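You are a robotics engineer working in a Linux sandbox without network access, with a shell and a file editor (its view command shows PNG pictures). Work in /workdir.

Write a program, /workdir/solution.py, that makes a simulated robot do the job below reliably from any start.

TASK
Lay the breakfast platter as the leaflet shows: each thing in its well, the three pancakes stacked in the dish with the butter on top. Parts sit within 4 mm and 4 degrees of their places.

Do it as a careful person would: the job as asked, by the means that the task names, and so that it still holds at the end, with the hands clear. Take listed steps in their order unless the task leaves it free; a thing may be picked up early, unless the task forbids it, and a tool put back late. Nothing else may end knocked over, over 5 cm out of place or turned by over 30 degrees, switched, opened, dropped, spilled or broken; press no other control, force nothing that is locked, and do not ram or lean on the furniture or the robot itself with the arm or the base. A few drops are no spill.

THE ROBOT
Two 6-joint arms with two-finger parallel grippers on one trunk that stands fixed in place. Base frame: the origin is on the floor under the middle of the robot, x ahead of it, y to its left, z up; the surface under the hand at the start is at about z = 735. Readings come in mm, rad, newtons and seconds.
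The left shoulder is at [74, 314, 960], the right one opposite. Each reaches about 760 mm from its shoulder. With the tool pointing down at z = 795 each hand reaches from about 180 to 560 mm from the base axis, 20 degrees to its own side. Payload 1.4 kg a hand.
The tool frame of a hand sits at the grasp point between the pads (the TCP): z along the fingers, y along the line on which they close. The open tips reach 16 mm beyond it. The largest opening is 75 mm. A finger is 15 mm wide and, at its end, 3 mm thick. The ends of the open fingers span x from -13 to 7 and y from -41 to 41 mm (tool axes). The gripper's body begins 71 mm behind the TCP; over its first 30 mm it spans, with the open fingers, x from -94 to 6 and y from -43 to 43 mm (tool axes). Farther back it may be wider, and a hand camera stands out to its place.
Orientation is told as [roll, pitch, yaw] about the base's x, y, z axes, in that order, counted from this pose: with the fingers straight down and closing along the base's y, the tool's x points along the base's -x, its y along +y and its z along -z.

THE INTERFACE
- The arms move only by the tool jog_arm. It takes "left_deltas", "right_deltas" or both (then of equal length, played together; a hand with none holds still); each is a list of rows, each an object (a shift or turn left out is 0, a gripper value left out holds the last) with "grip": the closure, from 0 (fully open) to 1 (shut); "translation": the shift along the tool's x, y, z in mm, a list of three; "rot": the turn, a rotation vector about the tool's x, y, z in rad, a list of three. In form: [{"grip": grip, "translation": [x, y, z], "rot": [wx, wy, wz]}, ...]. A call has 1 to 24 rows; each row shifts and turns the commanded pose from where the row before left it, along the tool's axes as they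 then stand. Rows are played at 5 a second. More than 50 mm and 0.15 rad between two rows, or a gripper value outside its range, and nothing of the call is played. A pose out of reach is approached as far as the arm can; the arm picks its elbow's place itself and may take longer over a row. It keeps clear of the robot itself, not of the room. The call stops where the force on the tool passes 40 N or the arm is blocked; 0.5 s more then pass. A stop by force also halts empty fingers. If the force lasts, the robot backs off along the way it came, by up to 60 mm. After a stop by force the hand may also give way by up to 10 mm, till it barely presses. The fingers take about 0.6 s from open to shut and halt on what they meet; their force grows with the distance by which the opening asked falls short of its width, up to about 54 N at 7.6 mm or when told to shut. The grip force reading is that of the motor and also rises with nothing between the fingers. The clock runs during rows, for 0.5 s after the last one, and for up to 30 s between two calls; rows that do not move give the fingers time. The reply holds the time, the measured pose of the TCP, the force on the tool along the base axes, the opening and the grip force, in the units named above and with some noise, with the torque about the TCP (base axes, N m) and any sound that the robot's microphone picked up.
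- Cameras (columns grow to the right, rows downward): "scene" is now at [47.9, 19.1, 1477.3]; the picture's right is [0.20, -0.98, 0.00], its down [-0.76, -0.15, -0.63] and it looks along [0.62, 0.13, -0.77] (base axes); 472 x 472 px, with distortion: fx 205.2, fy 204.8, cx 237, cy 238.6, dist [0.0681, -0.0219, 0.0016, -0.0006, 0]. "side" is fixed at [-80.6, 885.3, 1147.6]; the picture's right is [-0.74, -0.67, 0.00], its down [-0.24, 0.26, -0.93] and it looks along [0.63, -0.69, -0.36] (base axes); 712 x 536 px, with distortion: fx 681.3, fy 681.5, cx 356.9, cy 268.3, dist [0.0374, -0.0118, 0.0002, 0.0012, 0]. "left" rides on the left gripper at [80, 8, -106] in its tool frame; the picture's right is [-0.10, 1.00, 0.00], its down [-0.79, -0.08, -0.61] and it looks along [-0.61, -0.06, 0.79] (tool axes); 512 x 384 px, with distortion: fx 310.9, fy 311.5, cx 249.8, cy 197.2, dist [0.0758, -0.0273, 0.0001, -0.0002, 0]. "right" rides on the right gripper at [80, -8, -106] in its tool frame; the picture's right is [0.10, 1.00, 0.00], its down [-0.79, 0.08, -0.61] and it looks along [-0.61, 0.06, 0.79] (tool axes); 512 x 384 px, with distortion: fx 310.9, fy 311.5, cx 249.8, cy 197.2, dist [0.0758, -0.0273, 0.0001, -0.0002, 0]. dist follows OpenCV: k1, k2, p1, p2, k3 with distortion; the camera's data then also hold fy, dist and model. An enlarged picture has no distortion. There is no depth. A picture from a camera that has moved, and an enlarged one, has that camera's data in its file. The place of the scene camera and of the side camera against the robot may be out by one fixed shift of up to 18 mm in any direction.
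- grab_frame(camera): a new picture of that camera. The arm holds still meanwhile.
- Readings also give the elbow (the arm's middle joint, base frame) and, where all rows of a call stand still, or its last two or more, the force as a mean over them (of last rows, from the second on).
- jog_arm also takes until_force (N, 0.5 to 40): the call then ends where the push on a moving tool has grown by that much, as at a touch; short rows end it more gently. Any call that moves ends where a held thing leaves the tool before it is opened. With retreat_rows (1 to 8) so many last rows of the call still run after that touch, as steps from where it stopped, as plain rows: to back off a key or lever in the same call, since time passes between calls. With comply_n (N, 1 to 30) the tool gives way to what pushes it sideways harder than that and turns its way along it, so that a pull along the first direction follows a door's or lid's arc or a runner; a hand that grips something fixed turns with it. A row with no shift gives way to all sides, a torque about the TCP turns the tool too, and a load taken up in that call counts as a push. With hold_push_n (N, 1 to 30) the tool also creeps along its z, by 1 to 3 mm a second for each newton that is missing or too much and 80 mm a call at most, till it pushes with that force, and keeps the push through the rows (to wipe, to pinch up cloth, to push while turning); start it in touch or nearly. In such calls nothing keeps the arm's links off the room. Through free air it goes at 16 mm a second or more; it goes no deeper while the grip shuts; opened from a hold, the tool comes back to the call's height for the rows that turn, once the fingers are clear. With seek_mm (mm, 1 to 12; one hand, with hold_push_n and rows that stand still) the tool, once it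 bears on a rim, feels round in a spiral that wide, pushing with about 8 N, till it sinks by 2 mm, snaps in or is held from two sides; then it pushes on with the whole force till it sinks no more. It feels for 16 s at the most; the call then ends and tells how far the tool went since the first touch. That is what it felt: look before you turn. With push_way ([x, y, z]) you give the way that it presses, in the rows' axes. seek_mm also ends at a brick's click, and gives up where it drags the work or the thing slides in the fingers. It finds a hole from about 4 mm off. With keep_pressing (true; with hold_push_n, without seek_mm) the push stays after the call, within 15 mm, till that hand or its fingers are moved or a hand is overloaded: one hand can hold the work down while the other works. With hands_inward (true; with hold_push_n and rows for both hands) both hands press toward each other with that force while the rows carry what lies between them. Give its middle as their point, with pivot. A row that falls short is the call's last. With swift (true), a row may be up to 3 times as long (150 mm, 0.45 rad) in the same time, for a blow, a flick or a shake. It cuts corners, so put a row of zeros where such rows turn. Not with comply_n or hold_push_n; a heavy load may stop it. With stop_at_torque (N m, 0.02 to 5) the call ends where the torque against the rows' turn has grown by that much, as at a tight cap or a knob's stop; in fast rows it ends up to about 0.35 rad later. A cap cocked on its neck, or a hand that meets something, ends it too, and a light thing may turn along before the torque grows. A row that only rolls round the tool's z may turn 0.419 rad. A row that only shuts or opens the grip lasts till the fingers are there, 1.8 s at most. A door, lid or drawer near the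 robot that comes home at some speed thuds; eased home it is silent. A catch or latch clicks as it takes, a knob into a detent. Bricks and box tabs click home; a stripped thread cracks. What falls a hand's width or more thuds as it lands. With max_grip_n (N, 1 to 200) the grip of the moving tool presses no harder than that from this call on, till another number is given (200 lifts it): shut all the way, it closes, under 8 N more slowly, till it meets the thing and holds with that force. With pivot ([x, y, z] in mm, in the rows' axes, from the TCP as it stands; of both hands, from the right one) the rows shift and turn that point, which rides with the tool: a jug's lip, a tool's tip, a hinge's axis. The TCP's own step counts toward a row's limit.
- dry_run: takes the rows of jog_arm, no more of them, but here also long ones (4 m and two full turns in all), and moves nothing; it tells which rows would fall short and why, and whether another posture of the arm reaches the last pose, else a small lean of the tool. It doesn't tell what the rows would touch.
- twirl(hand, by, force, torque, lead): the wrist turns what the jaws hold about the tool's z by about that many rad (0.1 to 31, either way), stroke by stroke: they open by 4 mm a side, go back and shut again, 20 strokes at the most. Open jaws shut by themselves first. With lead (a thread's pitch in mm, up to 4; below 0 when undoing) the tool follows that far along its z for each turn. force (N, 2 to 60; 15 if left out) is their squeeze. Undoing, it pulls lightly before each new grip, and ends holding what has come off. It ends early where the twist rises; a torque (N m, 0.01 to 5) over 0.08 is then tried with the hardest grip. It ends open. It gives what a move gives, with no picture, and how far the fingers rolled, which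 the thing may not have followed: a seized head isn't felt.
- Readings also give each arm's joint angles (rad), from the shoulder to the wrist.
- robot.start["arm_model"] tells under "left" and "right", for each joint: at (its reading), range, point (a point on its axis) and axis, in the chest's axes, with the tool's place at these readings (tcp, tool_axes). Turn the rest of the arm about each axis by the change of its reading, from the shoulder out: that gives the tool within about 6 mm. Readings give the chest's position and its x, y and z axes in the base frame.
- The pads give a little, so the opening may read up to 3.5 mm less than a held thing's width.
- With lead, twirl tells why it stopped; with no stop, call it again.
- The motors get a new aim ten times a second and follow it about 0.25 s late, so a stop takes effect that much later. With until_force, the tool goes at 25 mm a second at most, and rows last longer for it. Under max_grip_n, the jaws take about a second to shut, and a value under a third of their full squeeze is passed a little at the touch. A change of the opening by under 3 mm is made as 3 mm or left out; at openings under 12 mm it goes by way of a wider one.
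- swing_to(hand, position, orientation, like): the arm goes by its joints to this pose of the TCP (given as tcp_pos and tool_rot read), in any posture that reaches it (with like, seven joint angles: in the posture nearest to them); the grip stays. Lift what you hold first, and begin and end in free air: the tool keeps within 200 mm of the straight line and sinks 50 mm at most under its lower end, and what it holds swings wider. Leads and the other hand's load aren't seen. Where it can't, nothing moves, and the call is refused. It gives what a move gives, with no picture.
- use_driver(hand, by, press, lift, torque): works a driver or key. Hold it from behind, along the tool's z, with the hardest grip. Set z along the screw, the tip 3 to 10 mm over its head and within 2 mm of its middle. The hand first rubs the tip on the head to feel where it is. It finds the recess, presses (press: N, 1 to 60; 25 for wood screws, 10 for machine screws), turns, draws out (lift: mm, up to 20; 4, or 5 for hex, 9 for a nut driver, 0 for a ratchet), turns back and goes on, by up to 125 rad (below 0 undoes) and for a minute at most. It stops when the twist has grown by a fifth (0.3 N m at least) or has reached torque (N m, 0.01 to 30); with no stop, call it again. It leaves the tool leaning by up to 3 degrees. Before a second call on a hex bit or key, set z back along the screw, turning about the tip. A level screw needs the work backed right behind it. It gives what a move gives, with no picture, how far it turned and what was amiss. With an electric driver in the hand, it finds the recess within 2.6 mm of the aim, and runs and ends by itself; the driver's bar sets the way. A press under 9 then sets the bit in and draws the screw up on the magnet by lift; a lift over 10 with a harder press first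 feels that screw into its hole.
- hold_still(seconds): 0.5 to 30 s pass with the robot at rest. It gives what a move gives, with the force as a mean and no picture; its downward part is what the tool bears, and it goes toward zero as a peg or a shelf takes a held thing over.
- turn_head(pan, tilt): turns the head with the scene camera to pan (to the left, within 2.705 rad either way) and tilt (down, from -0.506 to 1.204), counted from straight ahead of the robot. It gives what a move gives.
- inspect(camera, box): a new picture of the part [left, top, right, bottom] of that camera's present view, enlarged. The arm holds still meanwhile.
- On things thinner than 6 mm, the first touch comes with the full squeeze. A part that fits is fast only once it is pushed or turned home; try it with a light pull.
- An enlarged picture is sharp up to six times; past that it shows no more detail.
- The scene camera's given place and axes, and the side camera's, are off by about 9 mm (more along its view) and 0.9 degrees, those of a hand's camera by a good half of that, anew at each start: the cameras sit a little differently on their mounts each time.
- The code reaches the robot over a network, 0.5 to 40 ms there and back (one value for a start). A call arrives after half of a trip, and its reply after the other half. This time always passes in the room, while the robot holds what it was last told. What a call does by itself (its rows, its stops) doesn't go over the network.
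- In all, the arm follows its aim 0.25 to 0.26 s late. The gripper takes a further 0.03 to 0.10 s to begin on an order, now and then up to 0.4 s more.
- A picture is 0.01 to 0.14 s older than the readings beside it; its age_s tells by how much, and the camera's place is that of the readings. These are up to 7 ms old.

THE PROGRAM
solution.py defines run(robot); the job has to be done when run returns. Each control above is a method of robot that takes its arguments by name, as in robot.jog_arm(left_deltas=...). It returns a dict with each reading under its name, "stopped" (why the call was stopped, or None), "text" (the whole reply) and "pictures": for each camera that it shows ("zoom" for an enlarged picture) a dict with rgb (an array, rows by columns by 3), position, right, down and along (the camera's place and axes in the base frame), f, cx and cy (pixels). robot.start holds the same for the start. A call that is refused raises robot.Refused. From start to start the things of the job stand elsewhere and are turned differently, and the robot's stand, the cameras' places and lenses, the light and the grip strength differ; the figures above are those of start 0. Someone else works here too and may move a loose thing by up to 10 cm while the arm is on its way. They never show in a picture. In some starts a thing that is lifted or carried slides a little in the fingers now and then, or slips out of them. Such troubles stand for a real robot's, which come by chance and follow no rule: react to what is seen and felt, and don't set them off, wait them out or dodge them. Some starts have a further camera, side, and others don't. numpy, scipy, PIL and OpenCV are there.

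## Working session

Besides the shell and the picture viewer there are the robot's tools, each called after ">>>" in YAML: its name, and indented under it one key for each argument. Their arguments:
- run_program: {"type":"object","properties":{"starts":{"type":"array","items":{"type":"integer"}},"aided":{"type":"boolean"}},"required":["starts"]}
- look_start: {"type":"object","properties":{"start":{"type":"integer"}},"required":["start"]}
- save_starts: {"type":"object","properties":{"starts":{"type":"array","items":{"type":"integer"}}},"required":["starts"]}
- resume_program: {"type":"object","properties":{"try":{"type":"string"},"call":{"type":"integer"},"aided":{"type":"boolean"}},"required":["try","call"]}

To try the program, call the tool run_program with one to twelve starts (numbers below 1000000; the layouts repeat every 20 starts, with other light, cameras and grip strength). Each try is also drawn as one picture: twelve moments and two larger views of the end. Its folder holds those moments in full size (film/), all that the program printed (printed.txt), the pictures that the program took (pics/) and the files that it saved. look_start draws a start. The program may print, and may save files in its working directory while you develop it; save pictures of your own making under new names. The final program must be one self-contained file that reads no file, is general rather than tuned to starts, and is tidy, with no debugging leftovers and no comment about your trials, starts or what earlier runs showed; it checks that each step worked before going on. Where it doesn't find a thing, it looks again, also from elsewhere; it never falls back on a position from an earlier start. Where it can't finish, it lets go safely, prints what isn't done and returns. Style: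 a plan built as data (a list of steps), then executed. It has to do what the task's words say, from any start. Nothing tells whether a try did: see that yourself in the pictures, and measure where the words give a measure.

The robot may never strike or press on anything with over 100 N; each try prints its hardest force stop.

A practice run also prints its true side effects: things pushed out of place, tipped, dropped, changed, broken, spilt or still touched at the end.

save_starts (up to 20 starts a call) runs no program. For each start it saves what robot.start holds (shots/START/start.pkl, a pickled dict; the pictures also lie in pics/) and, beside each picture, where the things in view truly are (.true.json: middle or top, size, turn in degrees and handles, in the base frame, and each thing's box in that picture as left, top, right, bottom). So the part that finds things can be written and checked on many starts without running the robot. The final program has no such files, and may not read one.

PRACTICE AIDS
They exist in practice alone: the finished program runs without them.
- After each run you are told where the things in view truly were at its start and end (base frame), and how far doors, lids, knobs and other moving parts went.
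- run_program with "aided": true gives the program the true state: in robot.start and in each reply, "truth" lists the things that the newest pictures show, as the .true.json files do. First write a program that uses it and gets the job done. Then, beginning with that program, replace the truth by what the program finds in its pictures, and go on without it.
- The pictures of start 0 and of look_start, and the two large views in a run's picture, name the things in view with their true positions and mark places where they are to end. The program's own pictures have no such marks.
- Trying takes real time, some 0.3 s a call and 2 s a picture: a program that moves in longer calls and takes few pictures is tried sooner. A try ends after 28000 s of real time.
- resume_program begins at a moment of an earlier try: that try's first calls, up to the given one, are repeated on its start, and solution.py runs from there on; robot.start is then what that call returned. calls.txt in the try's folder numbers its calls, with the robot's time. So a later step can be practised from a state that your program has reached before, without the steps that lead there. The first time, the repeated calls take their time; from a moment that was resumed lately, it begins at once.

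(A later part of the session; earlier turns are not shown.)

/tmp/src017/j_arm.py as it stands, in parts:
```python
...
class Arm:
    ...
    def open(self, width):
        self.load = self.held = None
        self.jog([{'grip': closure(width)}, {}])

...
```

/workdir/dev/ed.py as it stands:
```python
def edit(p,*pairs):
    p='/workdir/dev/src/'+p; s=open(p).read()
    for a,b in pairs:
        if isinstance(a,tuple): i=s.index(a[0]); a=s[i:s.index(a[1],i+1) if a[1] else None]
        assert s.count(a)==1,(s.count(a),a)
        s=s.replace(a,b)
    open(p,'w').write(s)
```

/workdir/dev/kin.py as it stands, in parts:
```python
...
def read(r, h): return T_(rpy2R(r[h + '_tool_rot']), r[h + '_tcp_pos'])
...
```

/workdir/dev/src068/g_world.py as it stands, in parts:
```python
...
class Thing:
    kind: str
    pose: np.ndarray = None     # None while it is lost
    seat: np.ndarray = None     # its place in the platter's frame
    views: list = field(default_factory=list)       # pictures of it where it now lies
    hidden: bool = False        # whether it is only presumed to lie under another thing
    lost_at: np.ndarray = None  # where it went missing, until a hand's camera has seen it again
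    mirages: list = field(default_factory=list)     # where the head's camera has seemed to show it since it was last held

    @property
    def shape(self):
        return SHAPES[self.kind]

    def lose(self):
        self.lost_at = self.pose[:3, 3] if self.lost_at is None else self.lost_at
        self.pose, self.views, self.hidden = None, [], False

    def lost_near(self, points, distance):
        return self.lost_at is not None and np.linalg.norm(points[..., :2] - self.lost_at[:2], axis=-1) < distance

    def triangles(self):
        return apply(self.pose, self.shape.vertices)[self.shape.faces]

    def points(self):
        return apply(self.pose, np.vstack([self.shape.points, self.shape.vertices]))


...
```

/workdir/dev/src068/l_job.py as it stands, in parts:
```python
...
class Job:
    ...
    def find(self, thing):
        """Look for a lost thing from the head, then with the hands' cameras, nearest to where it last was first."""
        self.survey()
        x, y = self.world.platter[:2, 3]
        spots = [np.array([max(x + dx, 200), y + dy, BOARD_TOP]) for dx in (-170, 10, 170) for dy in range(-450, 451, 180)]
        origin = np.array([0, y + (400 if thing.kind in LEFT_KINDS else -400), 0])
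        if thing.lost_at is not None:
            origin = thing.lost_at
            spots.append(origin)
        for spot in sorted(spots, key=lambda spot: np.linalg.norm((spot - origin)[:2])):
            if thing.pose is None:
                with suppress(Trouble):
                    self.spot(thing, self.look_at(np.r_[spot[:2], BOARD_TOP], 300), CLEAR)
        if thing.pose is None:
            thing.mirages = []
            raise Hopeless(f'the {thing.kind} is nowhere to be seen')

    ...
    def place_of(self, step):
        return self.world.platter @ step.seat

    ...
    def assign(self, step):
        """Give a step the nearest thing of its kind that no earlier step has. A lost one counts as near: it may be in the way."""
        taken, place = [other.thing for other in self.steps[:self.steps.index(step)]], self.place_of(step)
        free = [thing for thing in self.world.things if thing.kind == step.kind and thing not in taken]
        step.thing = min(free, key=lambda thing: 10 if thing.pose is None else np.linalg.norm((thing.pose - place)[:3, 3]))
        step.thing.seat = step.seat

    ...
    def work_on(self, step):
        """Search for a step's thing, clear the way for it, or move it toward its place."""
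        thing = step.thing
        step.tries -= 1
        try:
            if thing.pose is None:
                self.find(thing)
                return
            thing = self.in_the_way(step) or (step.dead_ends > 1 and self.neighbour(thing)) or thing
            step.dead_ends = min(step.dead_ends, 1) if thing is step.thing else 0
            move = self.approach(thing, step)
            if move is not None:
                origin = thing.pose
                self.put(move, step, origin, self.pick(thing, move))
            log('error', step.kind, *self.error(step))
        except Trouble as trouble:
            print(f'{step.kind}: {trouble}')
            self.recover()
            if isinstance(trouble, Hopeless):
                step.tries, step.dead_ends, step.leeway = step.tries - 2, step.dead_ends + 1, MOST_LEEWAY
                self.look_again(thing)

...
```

```bash
cd /workdir; cat dev/src/i_planner.py
```

```text
# ---------------------------------------------------------------- planning

CLUTTER_TOP = TABLE + 125
MOVE_COST = 3.
# Spare opening, room around the fingers, whether unknown things count, and the cost of doing without.
CLEARANCES = ((4, 0, False, 7), (4, 2, False, 2), (9, 2, False, 1), (9, 4, False, .8), (18, 4, False, .6),
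              (18, 10, False, .4), (9, 2, True, 2.5))
GRAZE = 2.5         # how far the fingertips may be aimed into a surface if there is no other way
SLIDE = 30.         # how far a load may slide down in the fingers unnoticed
# Sideways bows of a path in mm: of its whole length, and of its two halves against each other.
BOWS = np.array(list(product(range(-200, 201, 20), range(-80, 81, 20))))


class Room:
    """What a hand has to keep clear of."""

    def __init__(self, world, without=None):
        self.world, self.heights, self.failures = world, world.heights(without), world.failures

        def slab(margin):
            covered = (np.abs(grid_in(world.slab.pose)) < np.add((155, 440), margin)).all(-1)
            return covered * np.float32(world.slab.pose[2, 3] + 30 + margin)
        self.solid = np.maximum.reduce([self.heights, world.leaflet, slab(4)])
        strays = [thing.lost_near(GRID, 70) * (world.heights(thing) + np.float32(min(thing.shape.height, 90)))
                  for thing in world.things if thing.lost_at is not None]       # a lost thing may stand on anything nearby
        self.feared = np.maximum.reduce([self.solid, slab(14), world.clutter * np.float32(CLUTTER_TOP), *strays])
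        self.front, self.grown = world.slab.pose[0, 3] + 155, {}

    @cached_property
    def hazard(self):
        """How bad it would be to drop something at each place: the taller what stands there, the worse; also off the table."""
        standing = self.feared - self.world.ground
        hazard = np.minimum(standing / 25, .4) + np.minimum(standing / 45, 2) ** 2
        hazard = np.maximum(hazard, 2 * ~self.world.on_table.reshape(hazard.shape))
        return cv2.GaussianBlur(cv2.dilate(hazard, disc(14)), (0, 0), 12 / CELL).reshape(-1)

    def gap(self, points, margin, feared=False):
        """The least height of the points above anything within `margin` mm of them."""
        if (margin, feared) not in self.grown:
            self.grown[margin, feared] = cv2.dilate(self.feared if feared else self.solid, disc(margin)).reshape(-1)
        return (points[..., 2] - self.grown[margin, feared][cells(points)]).min(-1)

    def hand_gap(self, hand, q, T, opening, margin, feared=False):
        """The same for a whole hand; its body and wrist are given more room than its fingers."""
        return np.minimum.reduce([self.gap(finger_points(T, opening), margin, feared),
                                  self.gap(apply(T, BODY_POINTS), margin + 6, feared) - margin - 2,
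                                  self.gap(motor_centres(hand, q, T), margin + 36, feared) - MOTOR_RADIUS - margin])


def posture(model, T):
    """Joint angles for tool poses, and a cost for lying near the arm's limits: infinite beyond them."""
    q, spare = joints_for(model.hand, inverse(model.base()) @ T)
    slack = np.minimum(q - model.values[2] - JOINT_RANGE[0], JOINT_RANGE[1] - q + model.values[2]).min(-1)
    cost = np.maximum(45 - spare, 0) / 25 + np.maximum(25 - spare, 0) / 6 + np.maximum(.25 - slack, 0) * 6
    return q, np.where((spare > 4) & (slack > .08), cost, np.inf)


def strain(model, T, width, room, slant):
    """How awkward it is to hold something of that width with the tool at each of the poses T."""
    q, cost = posture(model, T)
    tilt = np.arccos(np.clip(-T[..., 2, 2], -1, 1)) / DEG
    ok = np.isfinite(cost) & (tilt < 63) & (np.abs(T[..., 2, 1]) < slant)
    width = np.broadcast_to(width, cost.shape)
    ok[ok] = room.hand_gap(model.hand, q[ok], T[ok], width[ok] + 4, 0) > -GRAZE
    q, T, tilt, width = q[ok], T[ok], tilt[ok], width[ok]
    extra = (tilt / 40) ** 2 + (np.maximum(tilt - 35, 0) / 15) ** 2 + 5 * np.abs(T[:, 2, 1])
    for spare, margin, feared, price in CLEARANCES:
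        extra += price * (room.hand_gap(model.hand, q, T, np.minimum(width + spare, FULL_OPENING), margin, feared) < .8)
    for hand, tool in room.failures:
        extra += 2.5 * (hand == model.hand) * (angle_between(tool, T) < .35) * (np.linalg.norm((T - tool)[:, :3, 3], axis=1) < 30)
    gap = trunk_gap(model.hand, q - model.bend(q))
    cost[ok] += np.where(gap > 0, extra + np.maximum(22 - gap, 0) / 6, np.inf)
    return np.where(ok, cost, np.inf)


def way_out(T):
    """A direction that leads straight out from between the fingers: upward, and close to the robot also away from it."""
    way = np.array([np.clip((235 - T[0, 3]) / 100, 0, .45), 0, 1])
    return unit(way - (way @ T[:3, 1]) * T[:3, 1])


def levelled(T, depth=8.):
    """Tool poses turned about their pads until the fingers close on a level line."""
    y = unit(T[..., :3, 1] * (1, 1, 0))
    z = unit(T[..., :3, 2] - y * (y * T[..., :3, 2]).sum(-1, keepdims=True))
    level = T.copy()
    level[..., :3, :] = np.stack([np.cross(y, z), y, z, T[..., :3, 3] + depth * (T[..., :3, 2] - z)], -1)
    return level


LYING = spun([rot_y(np.pi / 2)], 12)
# How each kind may be put down on the way; upright if it is not listed.
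RESTING_ATTITUDES = {'cup': spun(FLAT, 12) + spun([rot_y(-np.pi / 2) @ rot_z(a * DEG) for a in (-124, 0, 124)], 6),
                     'butter': spun(FLAT, 4, np.pi / 2), 'fork': spun(FLAT, 12), 'spoon': spun(FLAT, 12),
                     'napkin': LYING, 'cruet': FLAT + LYING, 'pot': FLAT + LYING, 'egg cup': FLAT + LYING,
                     'egg': spun([rot_y(1.85)], 12)}
# The cost of putting a thing down on its side.
RISK_OF_ROLLING = {'egg': 4., 'cruet': .7, 'cup': 12., 'pot': 25., 'egg cup': 12.}


def cradled(cup, world):
    """The poses in which an egg cup holds an egg that does not point up yet."""
    if cup.pose[2, 2] < .99 or not world.on_platter(cup.pose):
        return []
    return [(pose(R, cup.pose[:3, 3] + (34.4 - 3 * R[2, 2] ** 2) * UP + 4.6 * R[:, 2]), 0.)
            for R in tilts((25, 8), (50, 12), (75, 12))]


def resting_places(world, thing, room, attitudes, count=14):
    """Poses, well spread, at which a thing can be left for a moment; each with a cost."""
    shape, platter = thing.shape, world.platter
    high, low = cv2.dilate(room.feared, disc(8)).reshape(-1), cv2.erode(room.heights, disc(8)).reshape(-1)
    spots = apply(platter, np.insert(np.mgrid[-170:171:10, -400:401:10].reshape(2, -1).T, 2, 0, axis=1).astype(float))
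    places = [place for cup in world.others() if thing.kind == 'egg' and cup.kind == 'egg cup' for place in cradled(cup, world)]
    for R in attitudes:
        points = shape.points[:150] @ R.T
        lift = -(shape.vertices @ R[2]).min()
        under = cells(spots[:, None] + points)
        level = high[under].max(1)
        flat = (level - low[under].min(1) < .5) & (level < PLATTER_TOP + 1) & world.on_table[under].all(1)
        free = np.c_[spots[flat, :2], level[flat]]
        chosen = []
        if len(free):
            aside = np.abs(free[:, 1] - platter[1, 3])
            nearest = 60 + aside.max() - aside
            while len(chosen) < count and nearest.max() > 30:
                chosen.append(free[nearest.argmax()])
                nearest = np.minimum(nearest, np.linalg.norm(free - chosen[-1], axis=1) * (1.3 - aside / 500))
        risk = RISK_OF_ROLLING.get(thing.kind, 0.) * (R[2, 2] < .5)
        places += [(pose(R, spot + lift * UP), risk) for spot in chosen]
    return places


@dataclass
class Move:
    """One pick and place: the hand, the tool's pose in the thing's frame, and where the thing is to go."""
    hand: str
    grasp: np.ndarray
    held: np.ndarray            # the thing's pose in the tool's frame once the fingers have shut
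    width: float
    target: np.ndarray
    final: bool


def plan_move(world, models, thing, goal, ready=None):
    """The first move of the easiest way to the goal, or to any resting place if there is no goal.

    `ready` is a hand that hovers over the thing, with its tool's pose; grasps close to that are preferred.
    """
    room, table, attitudes = Room(world, thing), GRASPS[thing.kind], RESTING_ATTITUDES.get(thing.kind, FLAT)
    side = on_edge(thing.kind, thing.pose)
    if side:        # set it down leaning so far that it falls flat
        table, attitudes, goal = EDGE_GRASPS[side], spun([rot_x(side * 35 * DEG)], 12), None

    def strains(tools, spare=0):
        return np.array([strain(models[hand], tools, table.width + spare, room, table.slant) for hand in SIDES])

    def release_strains(tools):
        """The load never sits in the fingers just as planned: a release costs more if that can spoil it."""
        return strains(tools) + 3 * np.isinf(sum(strains(tools @ pose(rot_y(a)), 2) for a in (-3 * DEG, 3 * DEG)))

    tools = thing.pose @ table.poses
    slant = np.abs(tools[..., 2, 1])
    pick = np.hstack([strains(tools, 3), strains(levelled(tools), 3 + 12 * slant) + np.where(slant < .6, 12 * slant, np.inf)])
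    pick, tools = pick + table.cost, np.vstack([tools, levelled(tools)])
    if ready is not None:
        pick[list(SIDES).index(ready[0])] -= np.maximum(1.2 - 2 * angle_between(ready[1], tools), 0)
    places = [] if goal is None else [(goal, 0.)]
    put = np.array([1.3 * release_strains(T @ table.poses).min(1) for T, _ in places]).reshape((-1,) + pick[:, 0].shape)
    if goal is None or (pick.min(1) + put[0]).min() > MOVE_COST + 2:
        here, end = thing.pose[:3, 3], (thing.pose if goal is None else goal)[:3, 3]
        stops = [(T, risk + (np.linalg.norm(T[:3, 3] - (here, end), axis=1).sum() - np.linalg.norm(end - here)) / 500)
                 for T, risk in resting_places(world, thing, room, attitudes)]
        there = np.array([strains(T @ table.poses, 3).min(1) + risk / 2 for T, risk in stops]).reshape((-1,) + put.shape[1:])
        onward = np.zeros(len(stops)) if goal is None else np.full(len(stops), np.inf)
        for _ in range(0 if goal is None else 3):
            best = np.concatenate([put, there + onward[:, None, None]]).min(0)
            onward = (there + table.cost + best).min((1, 2)) + MOVE_COST
        places, put = places + stops, np.concatenate([put, there + onward[:, None, None]])
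    total = pick.min(1) + put
    if not np.isfinite(total).any():
        raise Hopeless(f'no way to move the {thing.kind}')
    place, hand, grasp = np.unravel_index(total.argmin(), total.shape)
    variant, target = pick[hand, :, grasp].argmin(), places[place][0]
    log('cost', total.min())
    return Move(list(SIDES)[hand], inverse(thing.pose) @ tools[variant, grasp],
                inverse(table.poses[variant % len(table.poses), grasp]), table.width[grasp], target, target is goal)


def viewpoints(model, room, target, distance, leans, margin=16):
    """Tool poses in free air from which the hand's camera sees a point ahead of the fingers; their joint angles; costs."""
    mount = model.mount()
    sight = mount[:3, :3] @ unit(np.array([0, -.27, 1]))
    upright = pose(aligning(DOWN @ sight, -UP) @ DOWN)
    upright[:3, 3] = distance * UP - upright[:3, :3] @ mount[:3, 3]
    T = np.array([pose(lean @ rot_z(roll), target) for lean in leans for roll in around(18)]) @ upright
    q, cost = posture(model, T)
    ok = np.isfinite(cost) & (T[:, 2, 2] < -.3)
    ok[ok] = room.hand_gap(model.hand, q[ok], T[ok], FULL_OPENING, margin, True) > margin
    ok[ok] = trunk_gap(model.hand, q[ok] - model.values[2]) > 15
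    return T[ok], q[ok], cost[ok]


def within_reach(model, T):
    """Tool poses drawn toward the shoulder, and turned at the wrist, as far as is needed to reach them."""
    base = model.base()
    for _ in range(3):
        lack = np.maximum(5 - joints_for(model.hand, inverse(base) @ T)[1], 0)
        wrist = T[..., :3, 3] - T[..., :3, :3] @ WRIST_TO_TCP
        T = shifted(T, unit((shoulder(model.hand) - wrist) * (1, 1, 0)) * lack[..., None])
    q = np.clip(joints_for(model.hand, inverse(base) @ T)[0], *(JOINT_RANGE + model.values[2] + [[.06], [-.06]]))
    return base @ forward(model.hand, q)


def crossing(model, start, end, level):
    """Tool poses from one pose to another; with `level`, such that a load turns about the vertical where it can."""
    hand, base, t = model.hand, model.base(), np.linspace(0, 1, 25)[:, None]
    q0, q1 = (joints_for(hand, inverse(base) @ T)[0] for T in (start, end))
    path = base @ forward(hand, q0 + t * (q1 - q0))
    change = end[:3, :3] @ start[:3, :3].T
    yaw = 2 * np.arctan2(change[1, 0] - change[0, 1], 1 + np.trace(change))
    for spin in sorted(yaw + np.array([-2, 0, 2]) * np.pi, key=abs) if level else ():
        rest, even = turn_of(rot_z(-spin) @ change), path.copy()
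        even[:, :3, :3] = [rot_z(spin * s) @ turn(rest * s) @ start[:3, :3] for s in t.ravel()]
        q, cost = posture(model, within_reach(model, even))
        if np.isfinite(cost[2:-2]).all() and np.abs(np.diff(q, axis=0)).max() < .5:
            return even
    return path


def arch(heights):
    """The lowest curve over each row of heights that does not sag anywhere."""
    i, j, k = np.ogrid[(slice(heights.shape[-1]),) * 3]
    chords = heights[..., i] + (heights[..., j] - heights[..., i]) * (k - i) / np.maximum(j - i, 1)
    return np.where((i <= k) & (k <= j), chords, -np.inf).max((-3, -2))


def way_over(model, room, start, end, opening, load=None, margin=16):
    """Three legs of tool poses: up, across just above everything on the way, and down.

    A load stays in front of the robot, and goes round what would suffer if it fell.
    """
    def joints(T):
        return joints_for(model.hand, inverse(model.base()) @ T)[0]

    def headroom(T):
        gap = room.hand_gap(model.hand, joints(T), T, opening, margin, True)
        return gap if load is None else np.minimum(gap, room.gap(apply(T, load), margin, True) - SLIDE)

    across = direct = crossing(model, start, end, load is not None)
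    if load is not None:
        bows = BOWS @ np.sin(np.outer((1, 2), np.linspace(0, np.pi, len(direct))))
        across = pose(direct[:, :3, :3], direct[:, :3, 3] + bows[..., None] * unit(np.cross(UP, (end - start)[:3, 3])))
        across[..., 0, 3] += arch(np.maximum(room.front + margin - apply(across, load)[..., 0].min(-1), 0))
    for _ in range(2):
        across[..., 2, 3] = arch(across[..., 2, 3] + np.maximum(margin - headroom(across), 0))
        across = within_reach(model, across)
    if load is not None:
        points, q = apply(across, load), joints(across)
        risk = room.hazard[cells(points)].mean(-1) + (points[..., 2].min(-1) - TABLE) / 300
        length = np.linalg.norm(np.gradient(across[..., :3, 3], axis=1), axis=-1)
        awkward = [headroom(across) < margin - 4, trunk_gap(model.hand, q - model.values[2]) < 15,
                   angle_between(across, direct) > .1, np.abs(np.gradient(q, axis=1)).max(-1) > .25]
        cost = length * risk + 100 * sum(awkward) + np.minimum(posture(model, across)[1], 5)
        log('bow', BOWS[cost.sum(1).argmin()], cost.sum(1)[len(BOWS) // 2], cost.sum(1).min())
        across = across[cost.sum(1).argmin()]
    up, down = (within_reach(model, np.array([shifted(T, share * (top - T)[:3, 3]) for share in np.linspace(0, 1, 6)]))
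                for T, top in ((start, across[0]), (end, across[-1])))
    return [up, across, down[::-1]]
```

```bash
cd /workdir; d=runs/068_start218; ls $d; wc -l $d/calls.txt; cat dev/seq.py; grep -n "left the tool" $d/calls.txt | cut -c1-300; grep -n "max_grip" $d/calls.txt | cut -c1-160 | tail -60; cat dev/mont.py; cat dev/build.sh; ls dev
```

```text
calls.txt
film
film.png
pics
printed.txt
solution.py
1503 runs/068_start218/calls.txt
import sys,glob,json,numpy as np,cv2
from PIL import Image,ImageDraw
import sol as S
d=glob.glob(f'/workdir/runs/{sys.argv[1]}*')[0]; tiles=[]
def view(p):
    return S.View(dict(json.load(open(p[:-4]+'.json')),rgb=np.array(Image.open(p).convert('RGB'))),'scene')
ps=sorted(glob.glob(d+'/pics/*_zoom.png'),key=lambda p:int(p.split('/')[-1].split('_')[0]))
groups=[ps[i:i+6] for i in range(0,len(ps),6)]
print(len(groups),[g[0].split('/')[-1].split('_')[0] for g in groups])
T=None
for g in groups[int(sys.argv[2]):int(sys.argv[3])]:
    v=S.mosaic([view(p) for p in g])
    if T is None: T=S.search_platter(v,S.pose(p=(430,0,750.)),200,.26)
    c=v.project(T[:3,3]+(0,0,25)); w=int(300/v.mm_per_pixel(T[:3,3])); h=int(w*.55)
    im=Image.fromarray(v.rgb.clip(0,255).astype(np.uint8)).crop((int(c[0]-w),int(c[1]-h),int(c[0]+w),int(c[1]+h))).resize((480,264),Image.LANCZOS)
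    ImageDraw.Draw(im).text((3,3),g[0].split('/')[-1],fill='yellow'); tiles.append(im)
n=3; sh=Image.new('RGB',(480*n,264*((len(tiles)+n-1)//n)))
for i,t in enumerate(tiles): sh.paste(t,(480*(i%n),264*(i//n)))
sh.save(f'/workdir/pics/seq.png')
import sys,cv2,numpy as np,glob
d=f'/workdir/runs/{sys.argv[1]}/pics/'; ims=[]
for n in sys.argv[3:]:
    f=glob.glob(d+n+'_*.png')[0]; im=cv2.resize(cv2.imread(f),(512,384)); cv2.putText(im,f.split('/')[-1],(4,16),0,.5,(0,255,255),1); ims.append(im)
while len(ims)%3: ims.append(ims[0]*0)
cv2.imwrite('/workdir/pics/'+sys.argv[2],np.vstack([np.hstack(ims[i:i+3]) for i in range(0,len(ims),3)]))
#!/bin/bash
# usage: build.sh [extra.py]  -> dev/sol.py (library, with log calls) and solution.py (clean when no extras are given)
cd /workdir/dev; (cat src/*.py; echo; echo 'def log(*a): pass') > sol.py
if [ $# -gt 0 ]; then cat sol.py "$@" > ../solution.py; else cat src/*.py | grep -v '^ *log(' | python -c "
import sys,re
s=sys.stdin.read()
s=re.sub(r'\n+(# -{20,})', r'\n\n\n\1', s, flags=0).replace('Rotation\n\n\n# ---','Rotation\n\n# ---')
s=re.sub(r'\n{4,}', '\n\n\n', s).rstrip('\n')+'\n'
sys.stdout.write(s)" > ../solution.py; fi
a0.txt
a1.txt
a9.py
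a9b.py
aims.py
amnesia.py
anch_017_1.pkl
anch_017_18.pkl
anch_017_2.pkl
anch_017_3.pkl
bm1.py
brief.py
build.sh
cal.py
cal20.pkl
cam.py
cl.py
clean031.py
clean033.py
clean046.py
clean052.py
clean053.py
clean062.py
clean063.py
clean065.py
clean068.py
clear.py
cmp.py
col.pkl
cu1.py
cu2.py
cu3.py
cyc.py
cyc2.py
data.py
dd1.py
de1.py
di1.py
drop.py
drop2.py
dset.py
dump2.py
ed.py
edge.py
edgepics.py
eg7.py
eg8.py
ends.py
exp1.py
exp10.py
exp11.py
exp2.py
exp3.py
exp4.py
exp5.py
exp6.py
exp7.py
exp8.py
exp9.py
exp_body.py
f1.py
f2.py
f3.py
f4.py
f5.py
f6.py
f7.py
fitbody.py
fitbody2.py
fitplay.py
flatpics.py
fr.py
fr2.py
fr3.py
g1.py
g2.py
gp1.py
gp2.py
gr1.py
grain.py
grips.pkl
gs1.py
gv.py
gw.py
gx.py
gy.py
gz.py
harness.py
he1.py
he2.py
he3.py
he4.py
he5.py
he6.py
hook.py
hooked033.py
judge.py
kin.py
load.py
mem1.py
mkanch.py
models20.pkl
mont.py
mover.py
mv1.py
nk.pkl
nk0.pkl
nk0.py
nk1.pkl
nk1.py
nk2.py
nk3.py
nw1.py
op2.py
op3.py
p1.py
p2.py
p3.py
par.sh
ph1.py
plat.py
pn1.py
po1.py
poses14.pkl
r7.sh
refposes.pkl
replay.py
resnap.py
resume.py
ro1.py
ro2.py
ro3.py
ro4.py
same.py
sc1.py
sc2.py
sc3.py
se1.py
seq.py
short.py
show.py
shuttle.py
side1.py
side2.py
side3.py
sl1.py
slots.py
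smoke.py
snap.py
sol.py
sp1.py
sp2.py
sp3.py
sp4.py
sp5.py
sp6.py
spotdump.py
src
src029
src031
src053
src062
src065
src068
t1.py
t10.py
t11.py
t2.py
t3.py
t4.py
t44.py
t44b.py
t44c.py
t47.py
t49.py
t5.py
t55.py
t55b.py
t6.py
t7.py
t8.py
t9.py
tools_list.py
track.py
truth.py
v1.py
v2.py
v3.py
v4.py
v5.py
v6.py
v7.py
vis.py
wy1.py
```

```bash
cd /workdir; d=runs/068_start218; head -5 $d/calls.txt | cut -c1-250; grep -n "inspect" $d/calls.txt | awk 'NR%6==1' | cut -c1-120 | head -8; echo; ls $d/pics | grep zoom.png | sort -n | awk 'NR%6==1' | head -8; cat dev/replay.py | head -40; cat dev/resume.py; cat dev/hook.py
```

```text
1 1.1 s turn_head
2 5.6 s jog_arm
3 10.2 s jog_arm
4 10.2 s inspect
5 10.2 s inspect
4:4 10.2 s inspect
506:506 1108.8 s inspect
666:666 1450.4 s inspect
678:678 1477.8 s inspect
729:729 1608.5 s inspect
780:780 1738.8 s inspect
831:831 1869.2 s inspect
948:948 2132.0 s inspect

005_zoom.png
556_zoom.png
721_zoom.png
734_zoom.png
786_zoom.png
839_zoom.png
891_zoom.png
1011_zoom.png
"""python replay.py RUNDIR [ncalls]: run the present code on the logged replies"""
import sys,pickle,cv2,os,glob
sys.path.insert(0,'/workdir')
class Stop(BaseException): pass
class Fake:
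    class Refused(Exception): pass
    def __init__(s,d,n=10**9):
        s.start,s.calls=pickle.load(open(glob.glob(f'/workdir/runs/{d}*')[0]+'/calls.pkl','rb')); s.i=0; s.n=min(n,len(s.calls))
    def __getattr__(s,name):
        def call(**k):
            if s.i>=s.n: raise Stop()
            n,k0,r=s.calls[s.i]
            if n!=name: print('DIVERGED at',s.i,n,name); raise Stop()
            s.i+=1
            if 'refused' in r: raise s.Refused(r['refused'])
            return dict(r,pictures={c:dict(p,rgb=cv2.imdecode(p['rgb'],1)) for c,p in r['pictures'].items()})
        return call
def replay(d,n=10**9,own=True):
    """returns (module namespace, dict of frames' locals by function name)"""
    src=open(glob.glob(f'/workdir/runs/{d}*')[0]+'/solution.py' if own else '/workdir/solution.py').read()
    import types; S=types.ModuleType('S'); sys.modules['S']=S; exec(compile(src,'S','exec'),S.__dict__); S.REPLAY=True; fr={}
    try: S.run(Fake(d,n))
    except Stop as e:
        tb=e.__traceback__
        while tb: fr[tb.tb_frame.f_code.co_name]=tb.tb_frame.f_locals; tb=tb.tb_next
    return S,fr
if __name__=='__main__':
    S,fr=replay(sys.argv[1],int(sys.argv[2]) if len(sys.argv)>2 else 10**9,False); print('\n'.join(S.LINES))

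# ---- dev: begin in the middle of an earlier try
_run2 = run
def run(robot):
    if 'left' not in (robot.start.get('pictures') or {}):
        pics = {c: robot.grab_frame(camera=c)['pictures'][c] for c in ('left', 'right', 'scene')}
        class R:
            start = dict(robot.start, pictures=pics); Refused = robot.Refused
            def __getattr__(s, n): return getattr(robot, n)
        return _run2(R())
    _run2(robot)
_w0 = Job.work_on
def _w1(s, step):
    if len(CALLS) > 450: raise Trouble('practice ends')
    _w0(s, step)
    for name, k, r in CALLS[::-1]:
        t = [t for t in r.get('truth') or [] if step.kind in t['name']]
        if t: log('TRUTH', step.kind, t[0]['centre'], t[0]['yaw'], t[0]['tilt']); break
Job.work_on = _w1


# ---- dev hook
import pickle, time, traceback, sys
np.set_printoptions(precision=1, suppress=True, linewidth=220)
CALLS = []; LINES = []; REPLAY = False
def fmt(a):
    if isinstance(a, Thing): return a.kind
    if isinstance(a, Fit): return 'p%s z%s g%.2f m%s s%s' % (a.pose[:3, 3], np.array2string(a.pose[:3, 2], precision=2), a.grade, ','.join('%.2f' % x for x in a.match), ','.join('%.2f' % x for x in a.sight))
    if isinstance(a, (float, np.floating)): return '%.2f' % a
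    if isinstance(a, tuple): return ' '.join(map(fmt, a))
    return str(a)
def log(*a): LINES.append('[%d] ' % len(CALLS) + ' '.join(map(fmt, a)))
_print = print
def print(*a): log('PRINT', *a); _print(*a)
class Spy:
    def __init__(s, robot): s.r = robot; s.start = robot.start; s.Refused = robot.Refused
    def __getattr__(s, name):
        def call(**k):
            try: r = getattr(s.r, name)(**k)
            except s.r.Refused as e: CALLS.append((name, k, {'refused': str(e)})); raise
            d = dict(r); d['pictures'] = {c: dict(p, rgb=cv2.imencode('.png', np.ascontiguousarray(p['rgb']))[1]) for c, p in (r.get('pictures') or {}).items()}
            CALLS.append((name, k, d)); return r
        return call
_run = run
def run(robot):
    t0 = time.time()
    try: _run(Spy(robot))
    except Exception: log(traceback.format_exc()); _print(traceback.format_exc()[-900:])
    log('end', 'real %.0f' % (time.time() - t0), 'MB', __import__('resource').getrusage(0).ru_maxrss // 1024)
    if not REPLAY:
        pickle.dump((dict(robot.start), CALLS), open('calls.pkl', 'wb')); open('log.txt', 'w').write('\n'.join(LINES) + '\n')
```

```bash
cd /workdir; d=runs/068_start218; ls $d/pics | grep -v zoom | grep png | sort -n | awk -F_ '$1>=561 && $1<=735' | tr '\n' ' '; sed -n 500,680p $d/calls.txt | grep -v jog_arm | tr '\n' ';'
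```

```text
563_left.png 566_left.png 568_left.png 570_left.png 572_left.png 577_right.png 580_right.png 583_right.png 585_right.png 588_right.png 591_right.png 595_right.png 598_right.png 601_right.png 608_right.png 616_right.png 618_right.png 623_right.png 635_right.png 640_right.png 658_right.png 681_right.png 683_right.png 687_right.png 701_right.png 703_right.png 713_right.png 718_left.png 728_right.png 732_right.png 502 1091.9 s grab_frame;506 1108.8 s inspect;507 1108.8 s inspect;508 1108.8 s inspect;509 1108.9 s inspect;510 1108.9 s inspect;511 1109.0 s inspect;513 1120.1 s grab_frame;515 1126.2 s grab_frame;517 1131.6 s grab_frame;519 1136.7 s grab_frame;521 1142.1 s grab_frame;526 1157.8 s grab_frame;529 1168.4 s grab_frame;532 1177.9 s grab_frame;534 1182.0 s grab_frame;536 1188.0 s grab_frame;539 1207.6 s grab_frame;543 1220.4 s grab_frame;546 1231.5 s grab_frame;549 1236.5 s grab_frame;556 1249.5 s grab_frame;563 1260.4 s grab_frame;565 1264.7 s grab_frame;570 1272.2 s grab_frame;582 1294.7 s grab_frame;587 1303.2 s grab_frame;604 1335.2 s grab_frame;627 1371.5 s grab_frame;629 1377.2 s grab_frame;633 1382.6 s grab_frame;646 1408.9 s grab_frame;648 1411.7 s grab_frame;658 1427.2 s grab_frame;663 1443.4 s grab_frame;666 1450.4 s inspect;667 1450.4 s inspect;668 1450.5 s inspect;669 1450.5 s inspect;670 1450.5 s inspect;671 1450.6 s inspect;673 1458.0 s grab_frame;676 1469.0 s grab_frame;678 1477.8 s inspect;679 1477.9 s inspect;680 1477.9 s inspect;
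```

```bash
cd /workdir/dev; python mont.py 068_start218 m1.png 563 566 568 570 572 577 580 583 585; python mont.py 068_start218 m2.png 588 591 595 598 601 608 616 618 623; python mont.py 068_start218 m3.png 635 640 658 681 683 687 701 703 713 718 728 732
```

```text
(no output)
```

View /workdir/pics/m1.png

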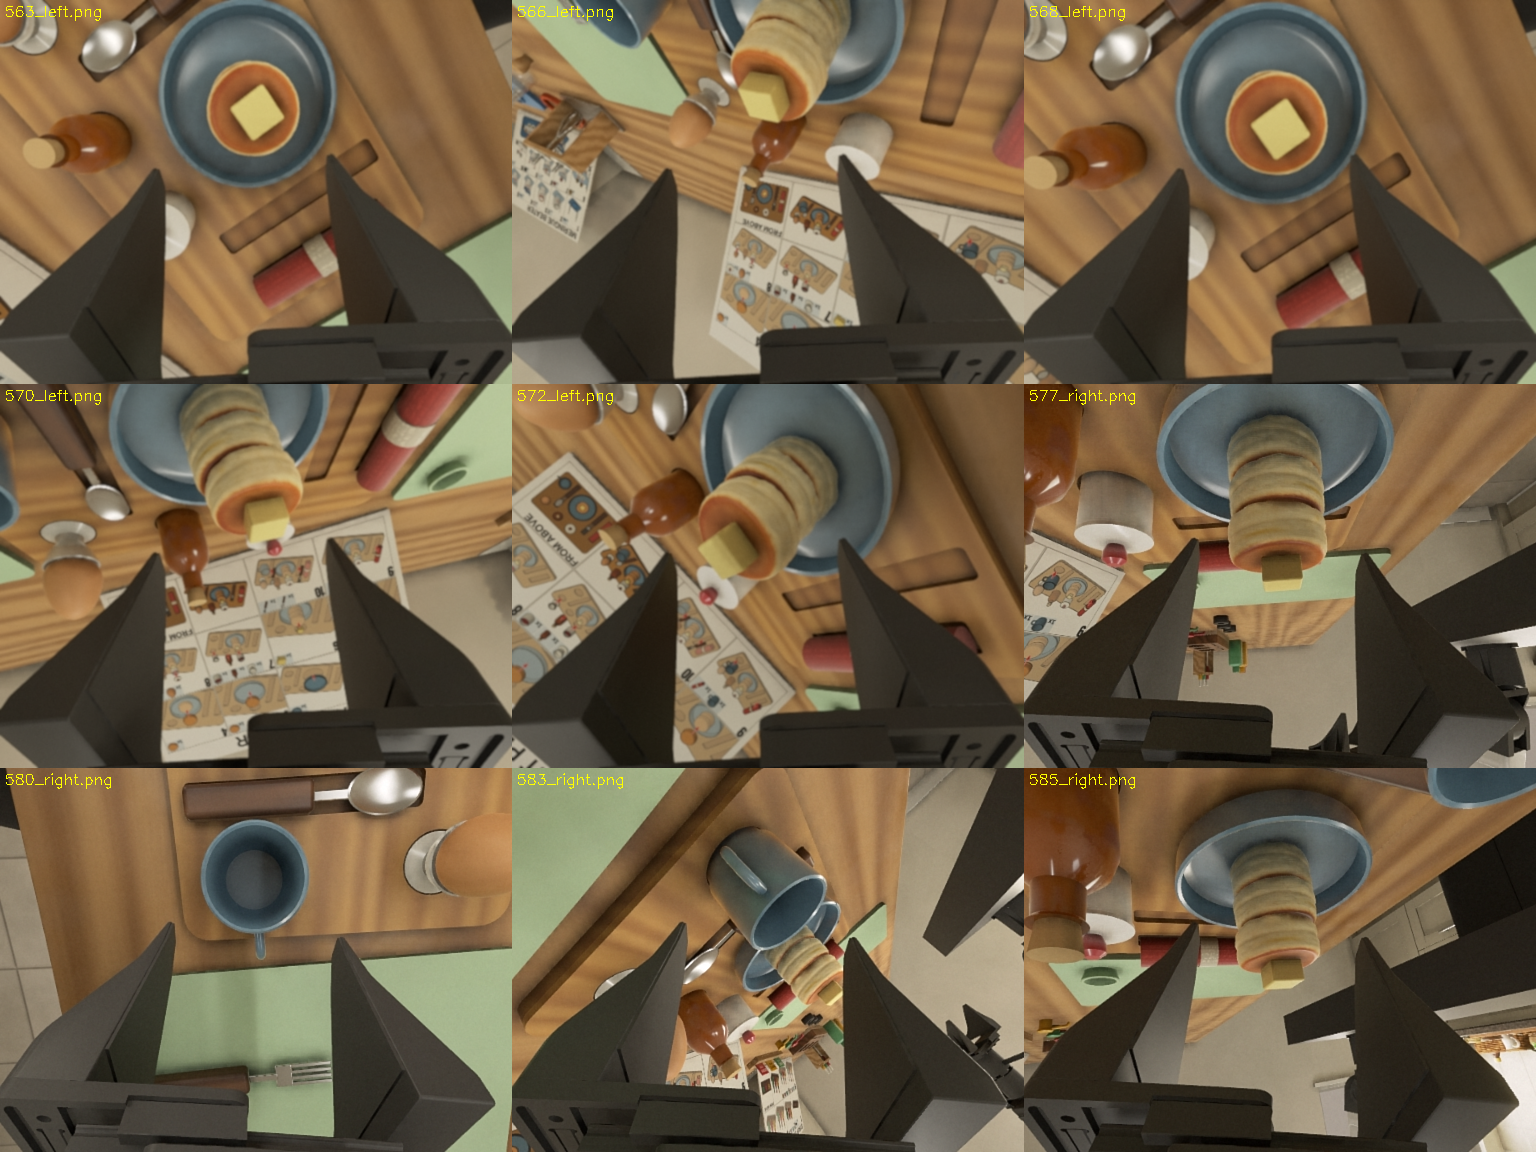

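View /workdir/pics/m2.png

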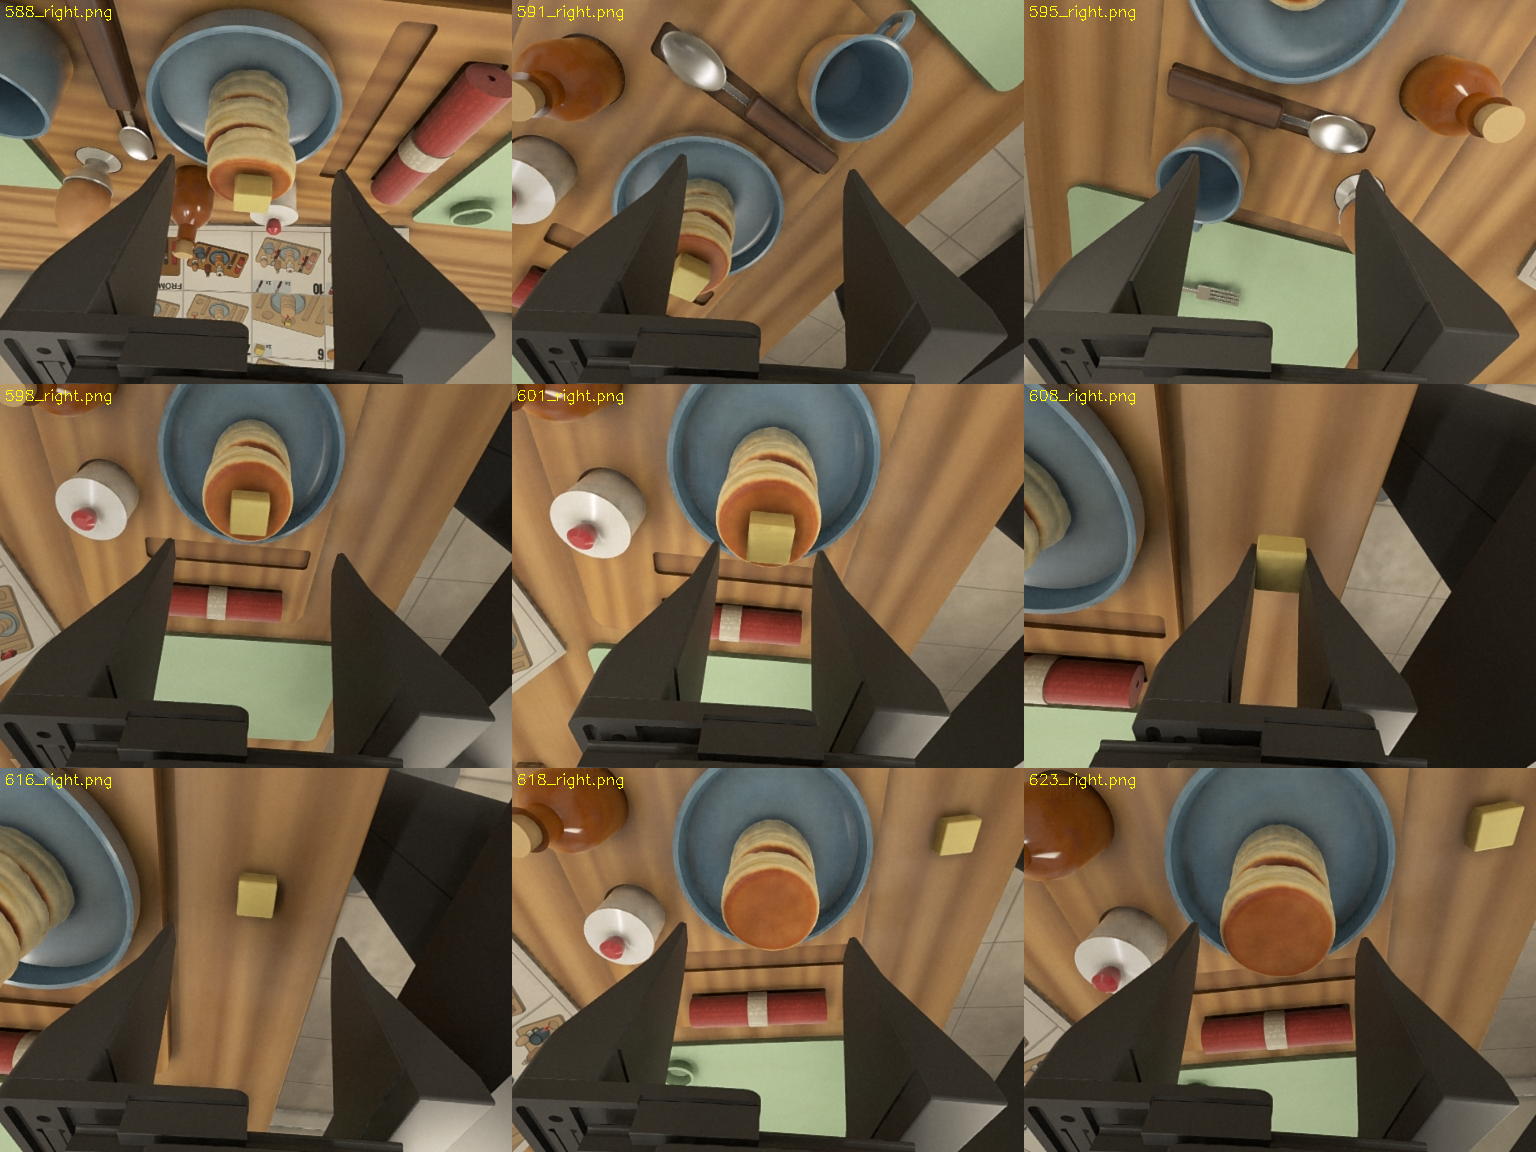

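View /workdir/pics/m3.png

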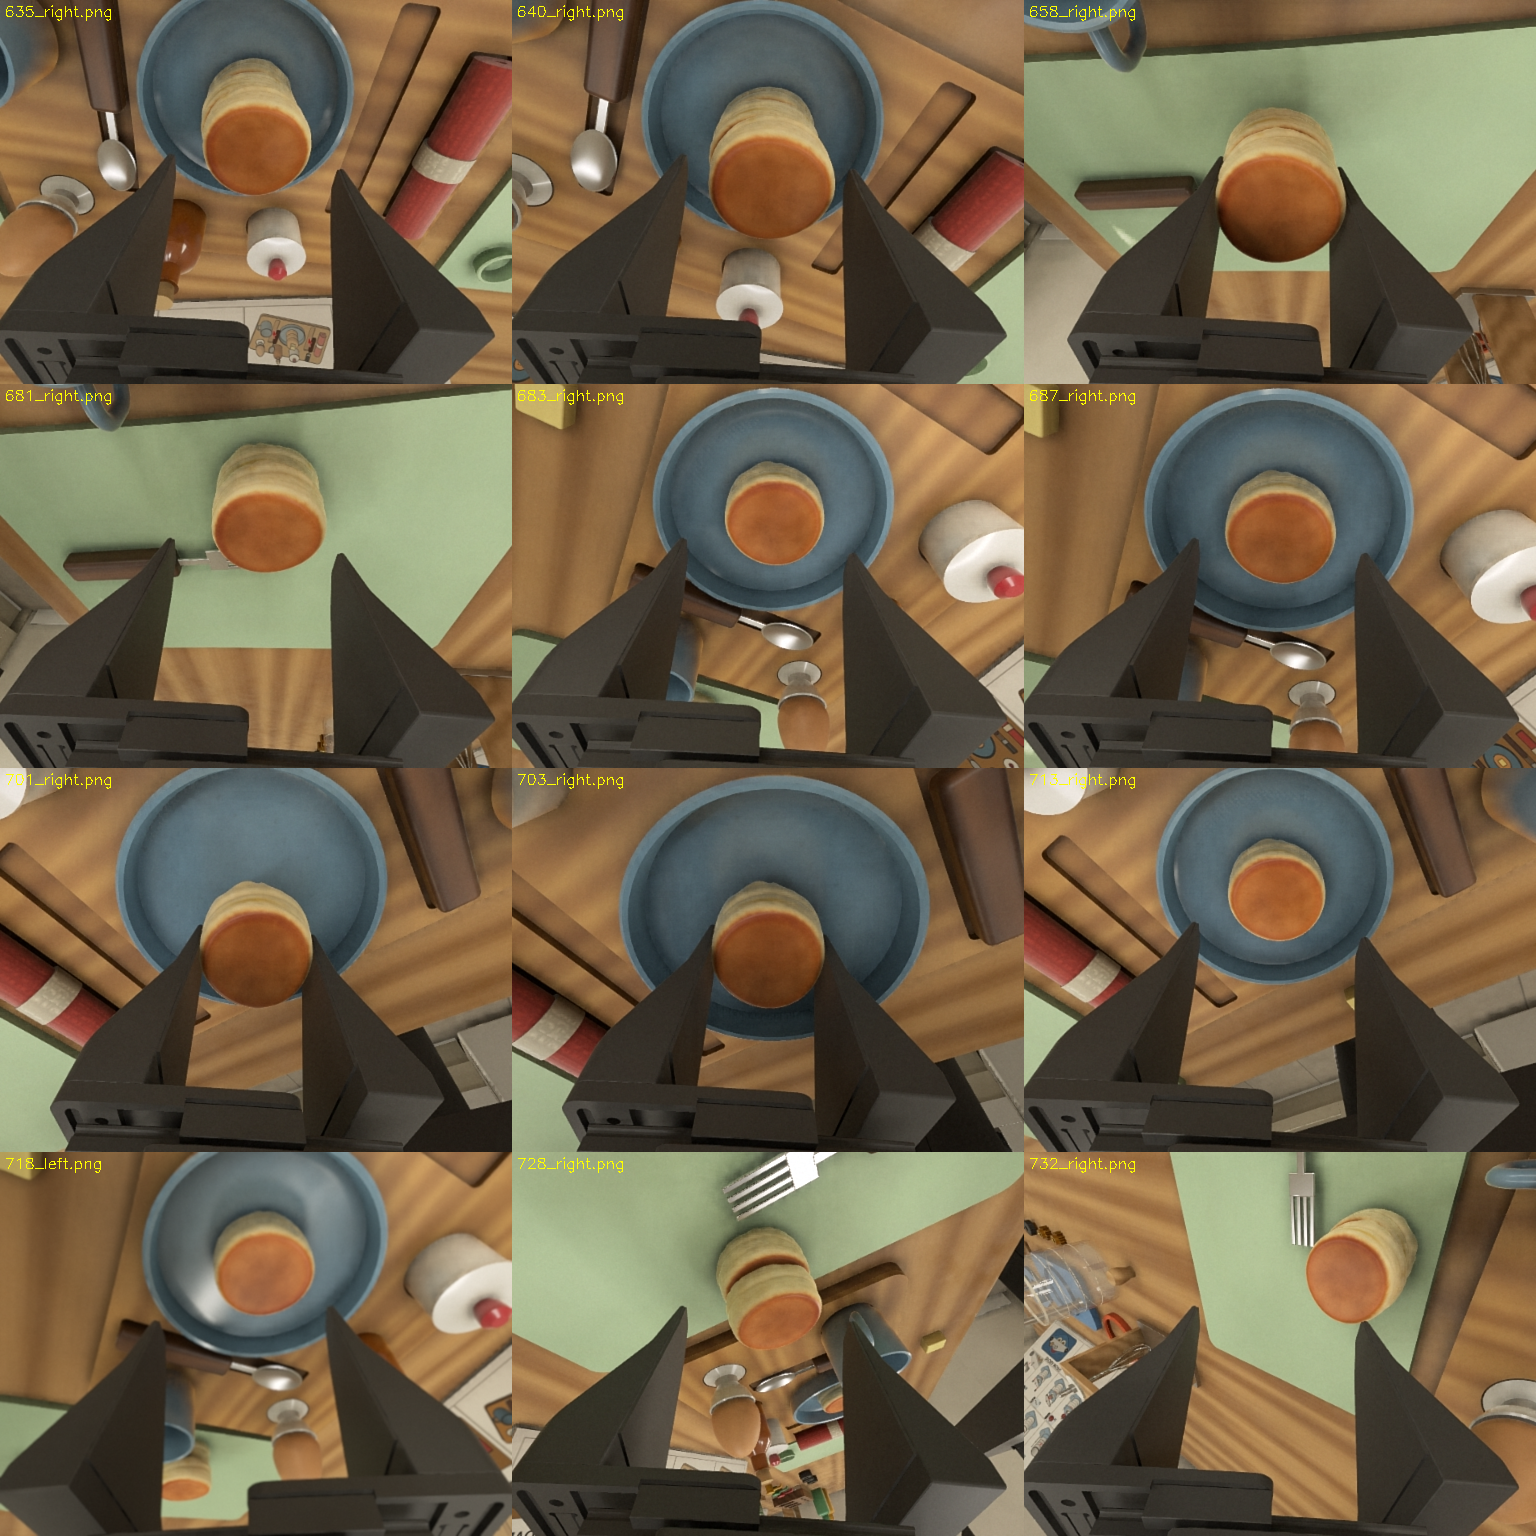

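```bash
cd /workdir/dev; python - <<'E'
from ed import edit
edit('g_world.py',("""    mirages: list = field""","""    sought: bool = False        # whether a full search has failed since it went missing
    mirages: list = field"""),
("self.pose, self.views, self.hidden = None, [], False","self.pose, self.views, self.hidden, self.sought = None, [], False, False"))
edit('l_job.py',("""            thing.mirages = []
            raise Hopeless""","""            thing.mirages, thing.sought = [], True
            raise Hopeless"""),
('''        """Give a step the nearest thing of its kind that no earlier step has. A lost one counts as near: it may be in the way."""''',
 '''        """Give a step the nearest thing of its kind that no earlier step has. A lost one counts as near until it is sought."""'''),
("""        step.thing = min(free, key=lambda thing: 10 if thing.pose is None else np.linalg.norm((thing.pose - place)[:3, 3]))
""","""
        def distance(thing):
            if thing.pose is None:
                return np.inf if thing.sought else 10
            return np.linalg.norm((thing.pose - place)[:3, 3])
        step.thing = min(free, key=distance)
"""),
('''        """Search for a step's thing, clear the way for it, or move it toward its place."""
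        thing = step.thing
''','''        """Search for a step's thing, clear the way for it, or move it toward its place.

        Whatever has newly gone missing is sought first, as it may lie on what is to be moved.
        """
        thing = next((other for other in self.world.things if other.pose is None and not other.sought), step.thing)
'''))
E
grep -n "pose = None\|\.lose()" src/*.py; diff -r src src068
cat > restack.py <<'E'

# ---- dev: the stack is off its place and its top pancake has gone missing
_sa = Job.spot_all
def _sa1(s, view, g):
    if not hasattr(s, 'seeded'):
        s.seeded = True
        free = list(s.world.things)
        for step in s.steps:
            t = next(t for t in free if t.kind == step.kind); free.remove(t)
            t.seat = step.seat; step.thing = t
            if step.kind not in ('butter', 'fork'): t.pose = s.place_of(step)
    _sa(s, view, g)
Job.spot_all = _sa1
_lay = Job.lay
def _lay1(s):
    s.steps[1].thing.hidden = True
    s.steps[3].thing.lose()
    _lay(s)
Job.lay = _lay1
E
bash build.sh resume.py restack.py hook.py; python -c "import ast;ast.parse(open('/workdir/solution.py').read())"; cd /workdir && python -c "import solution"
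```

```text
src/g_world.py:174:            thing.lose()
src/j_arm.py:75:            self.load.lose()
src/l_job.py:553:            thing.lose()
diff -r src/g_world.py src068/g_world.py
103d102
<     sought: bool = False        # whether a full search has failed since it went missing
112c111
<         self.pose, self.views, self.hidden, self.sought = None, [], False, False
---
>         self.pose, self.views, self.hidden = None, [], False
diff -r src/l_job.py src068/l_job.py
169c169
<             thing.mirages, thing.sought = [], True
---
>             thing.mirages = []
497c497
<         """Give a step the nearest thing of its kind that no earlier step has. A lost one counts as near until it is sought."""
---
>         """Give a step the nearest thing of its kind that no earlier step has. A lost one counts as near: it may be in the way."""
500,505c500
< 
<         def distance(thing):
<             if thing.pose is None:
<                 return np.inf if thing.sought else 10
<             return np.linalg.norm((thing.pose - place)[:3, 3])
<         step.thing = min(free, key=distance)
---
>         step.thing = min(free, key=lambda thing: 10 if thing.pose is None else np.linalg.norm((thing.pose - place)[:3, 3]))
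520,524c515,516
<         """Search for a step's thing, clear the way for it, or move it toward its place.
< 
<         Whatever has newly gone missing is sought first, as it may lie on what is to be moved.
<         """
<         thing = next((other for other in self.world.things if other.pose is None and not other.sought), step.thing)
---
>         """Search for a step's thing, clear the way for it, or move it toward its place."""
>         thing = step.thing
```

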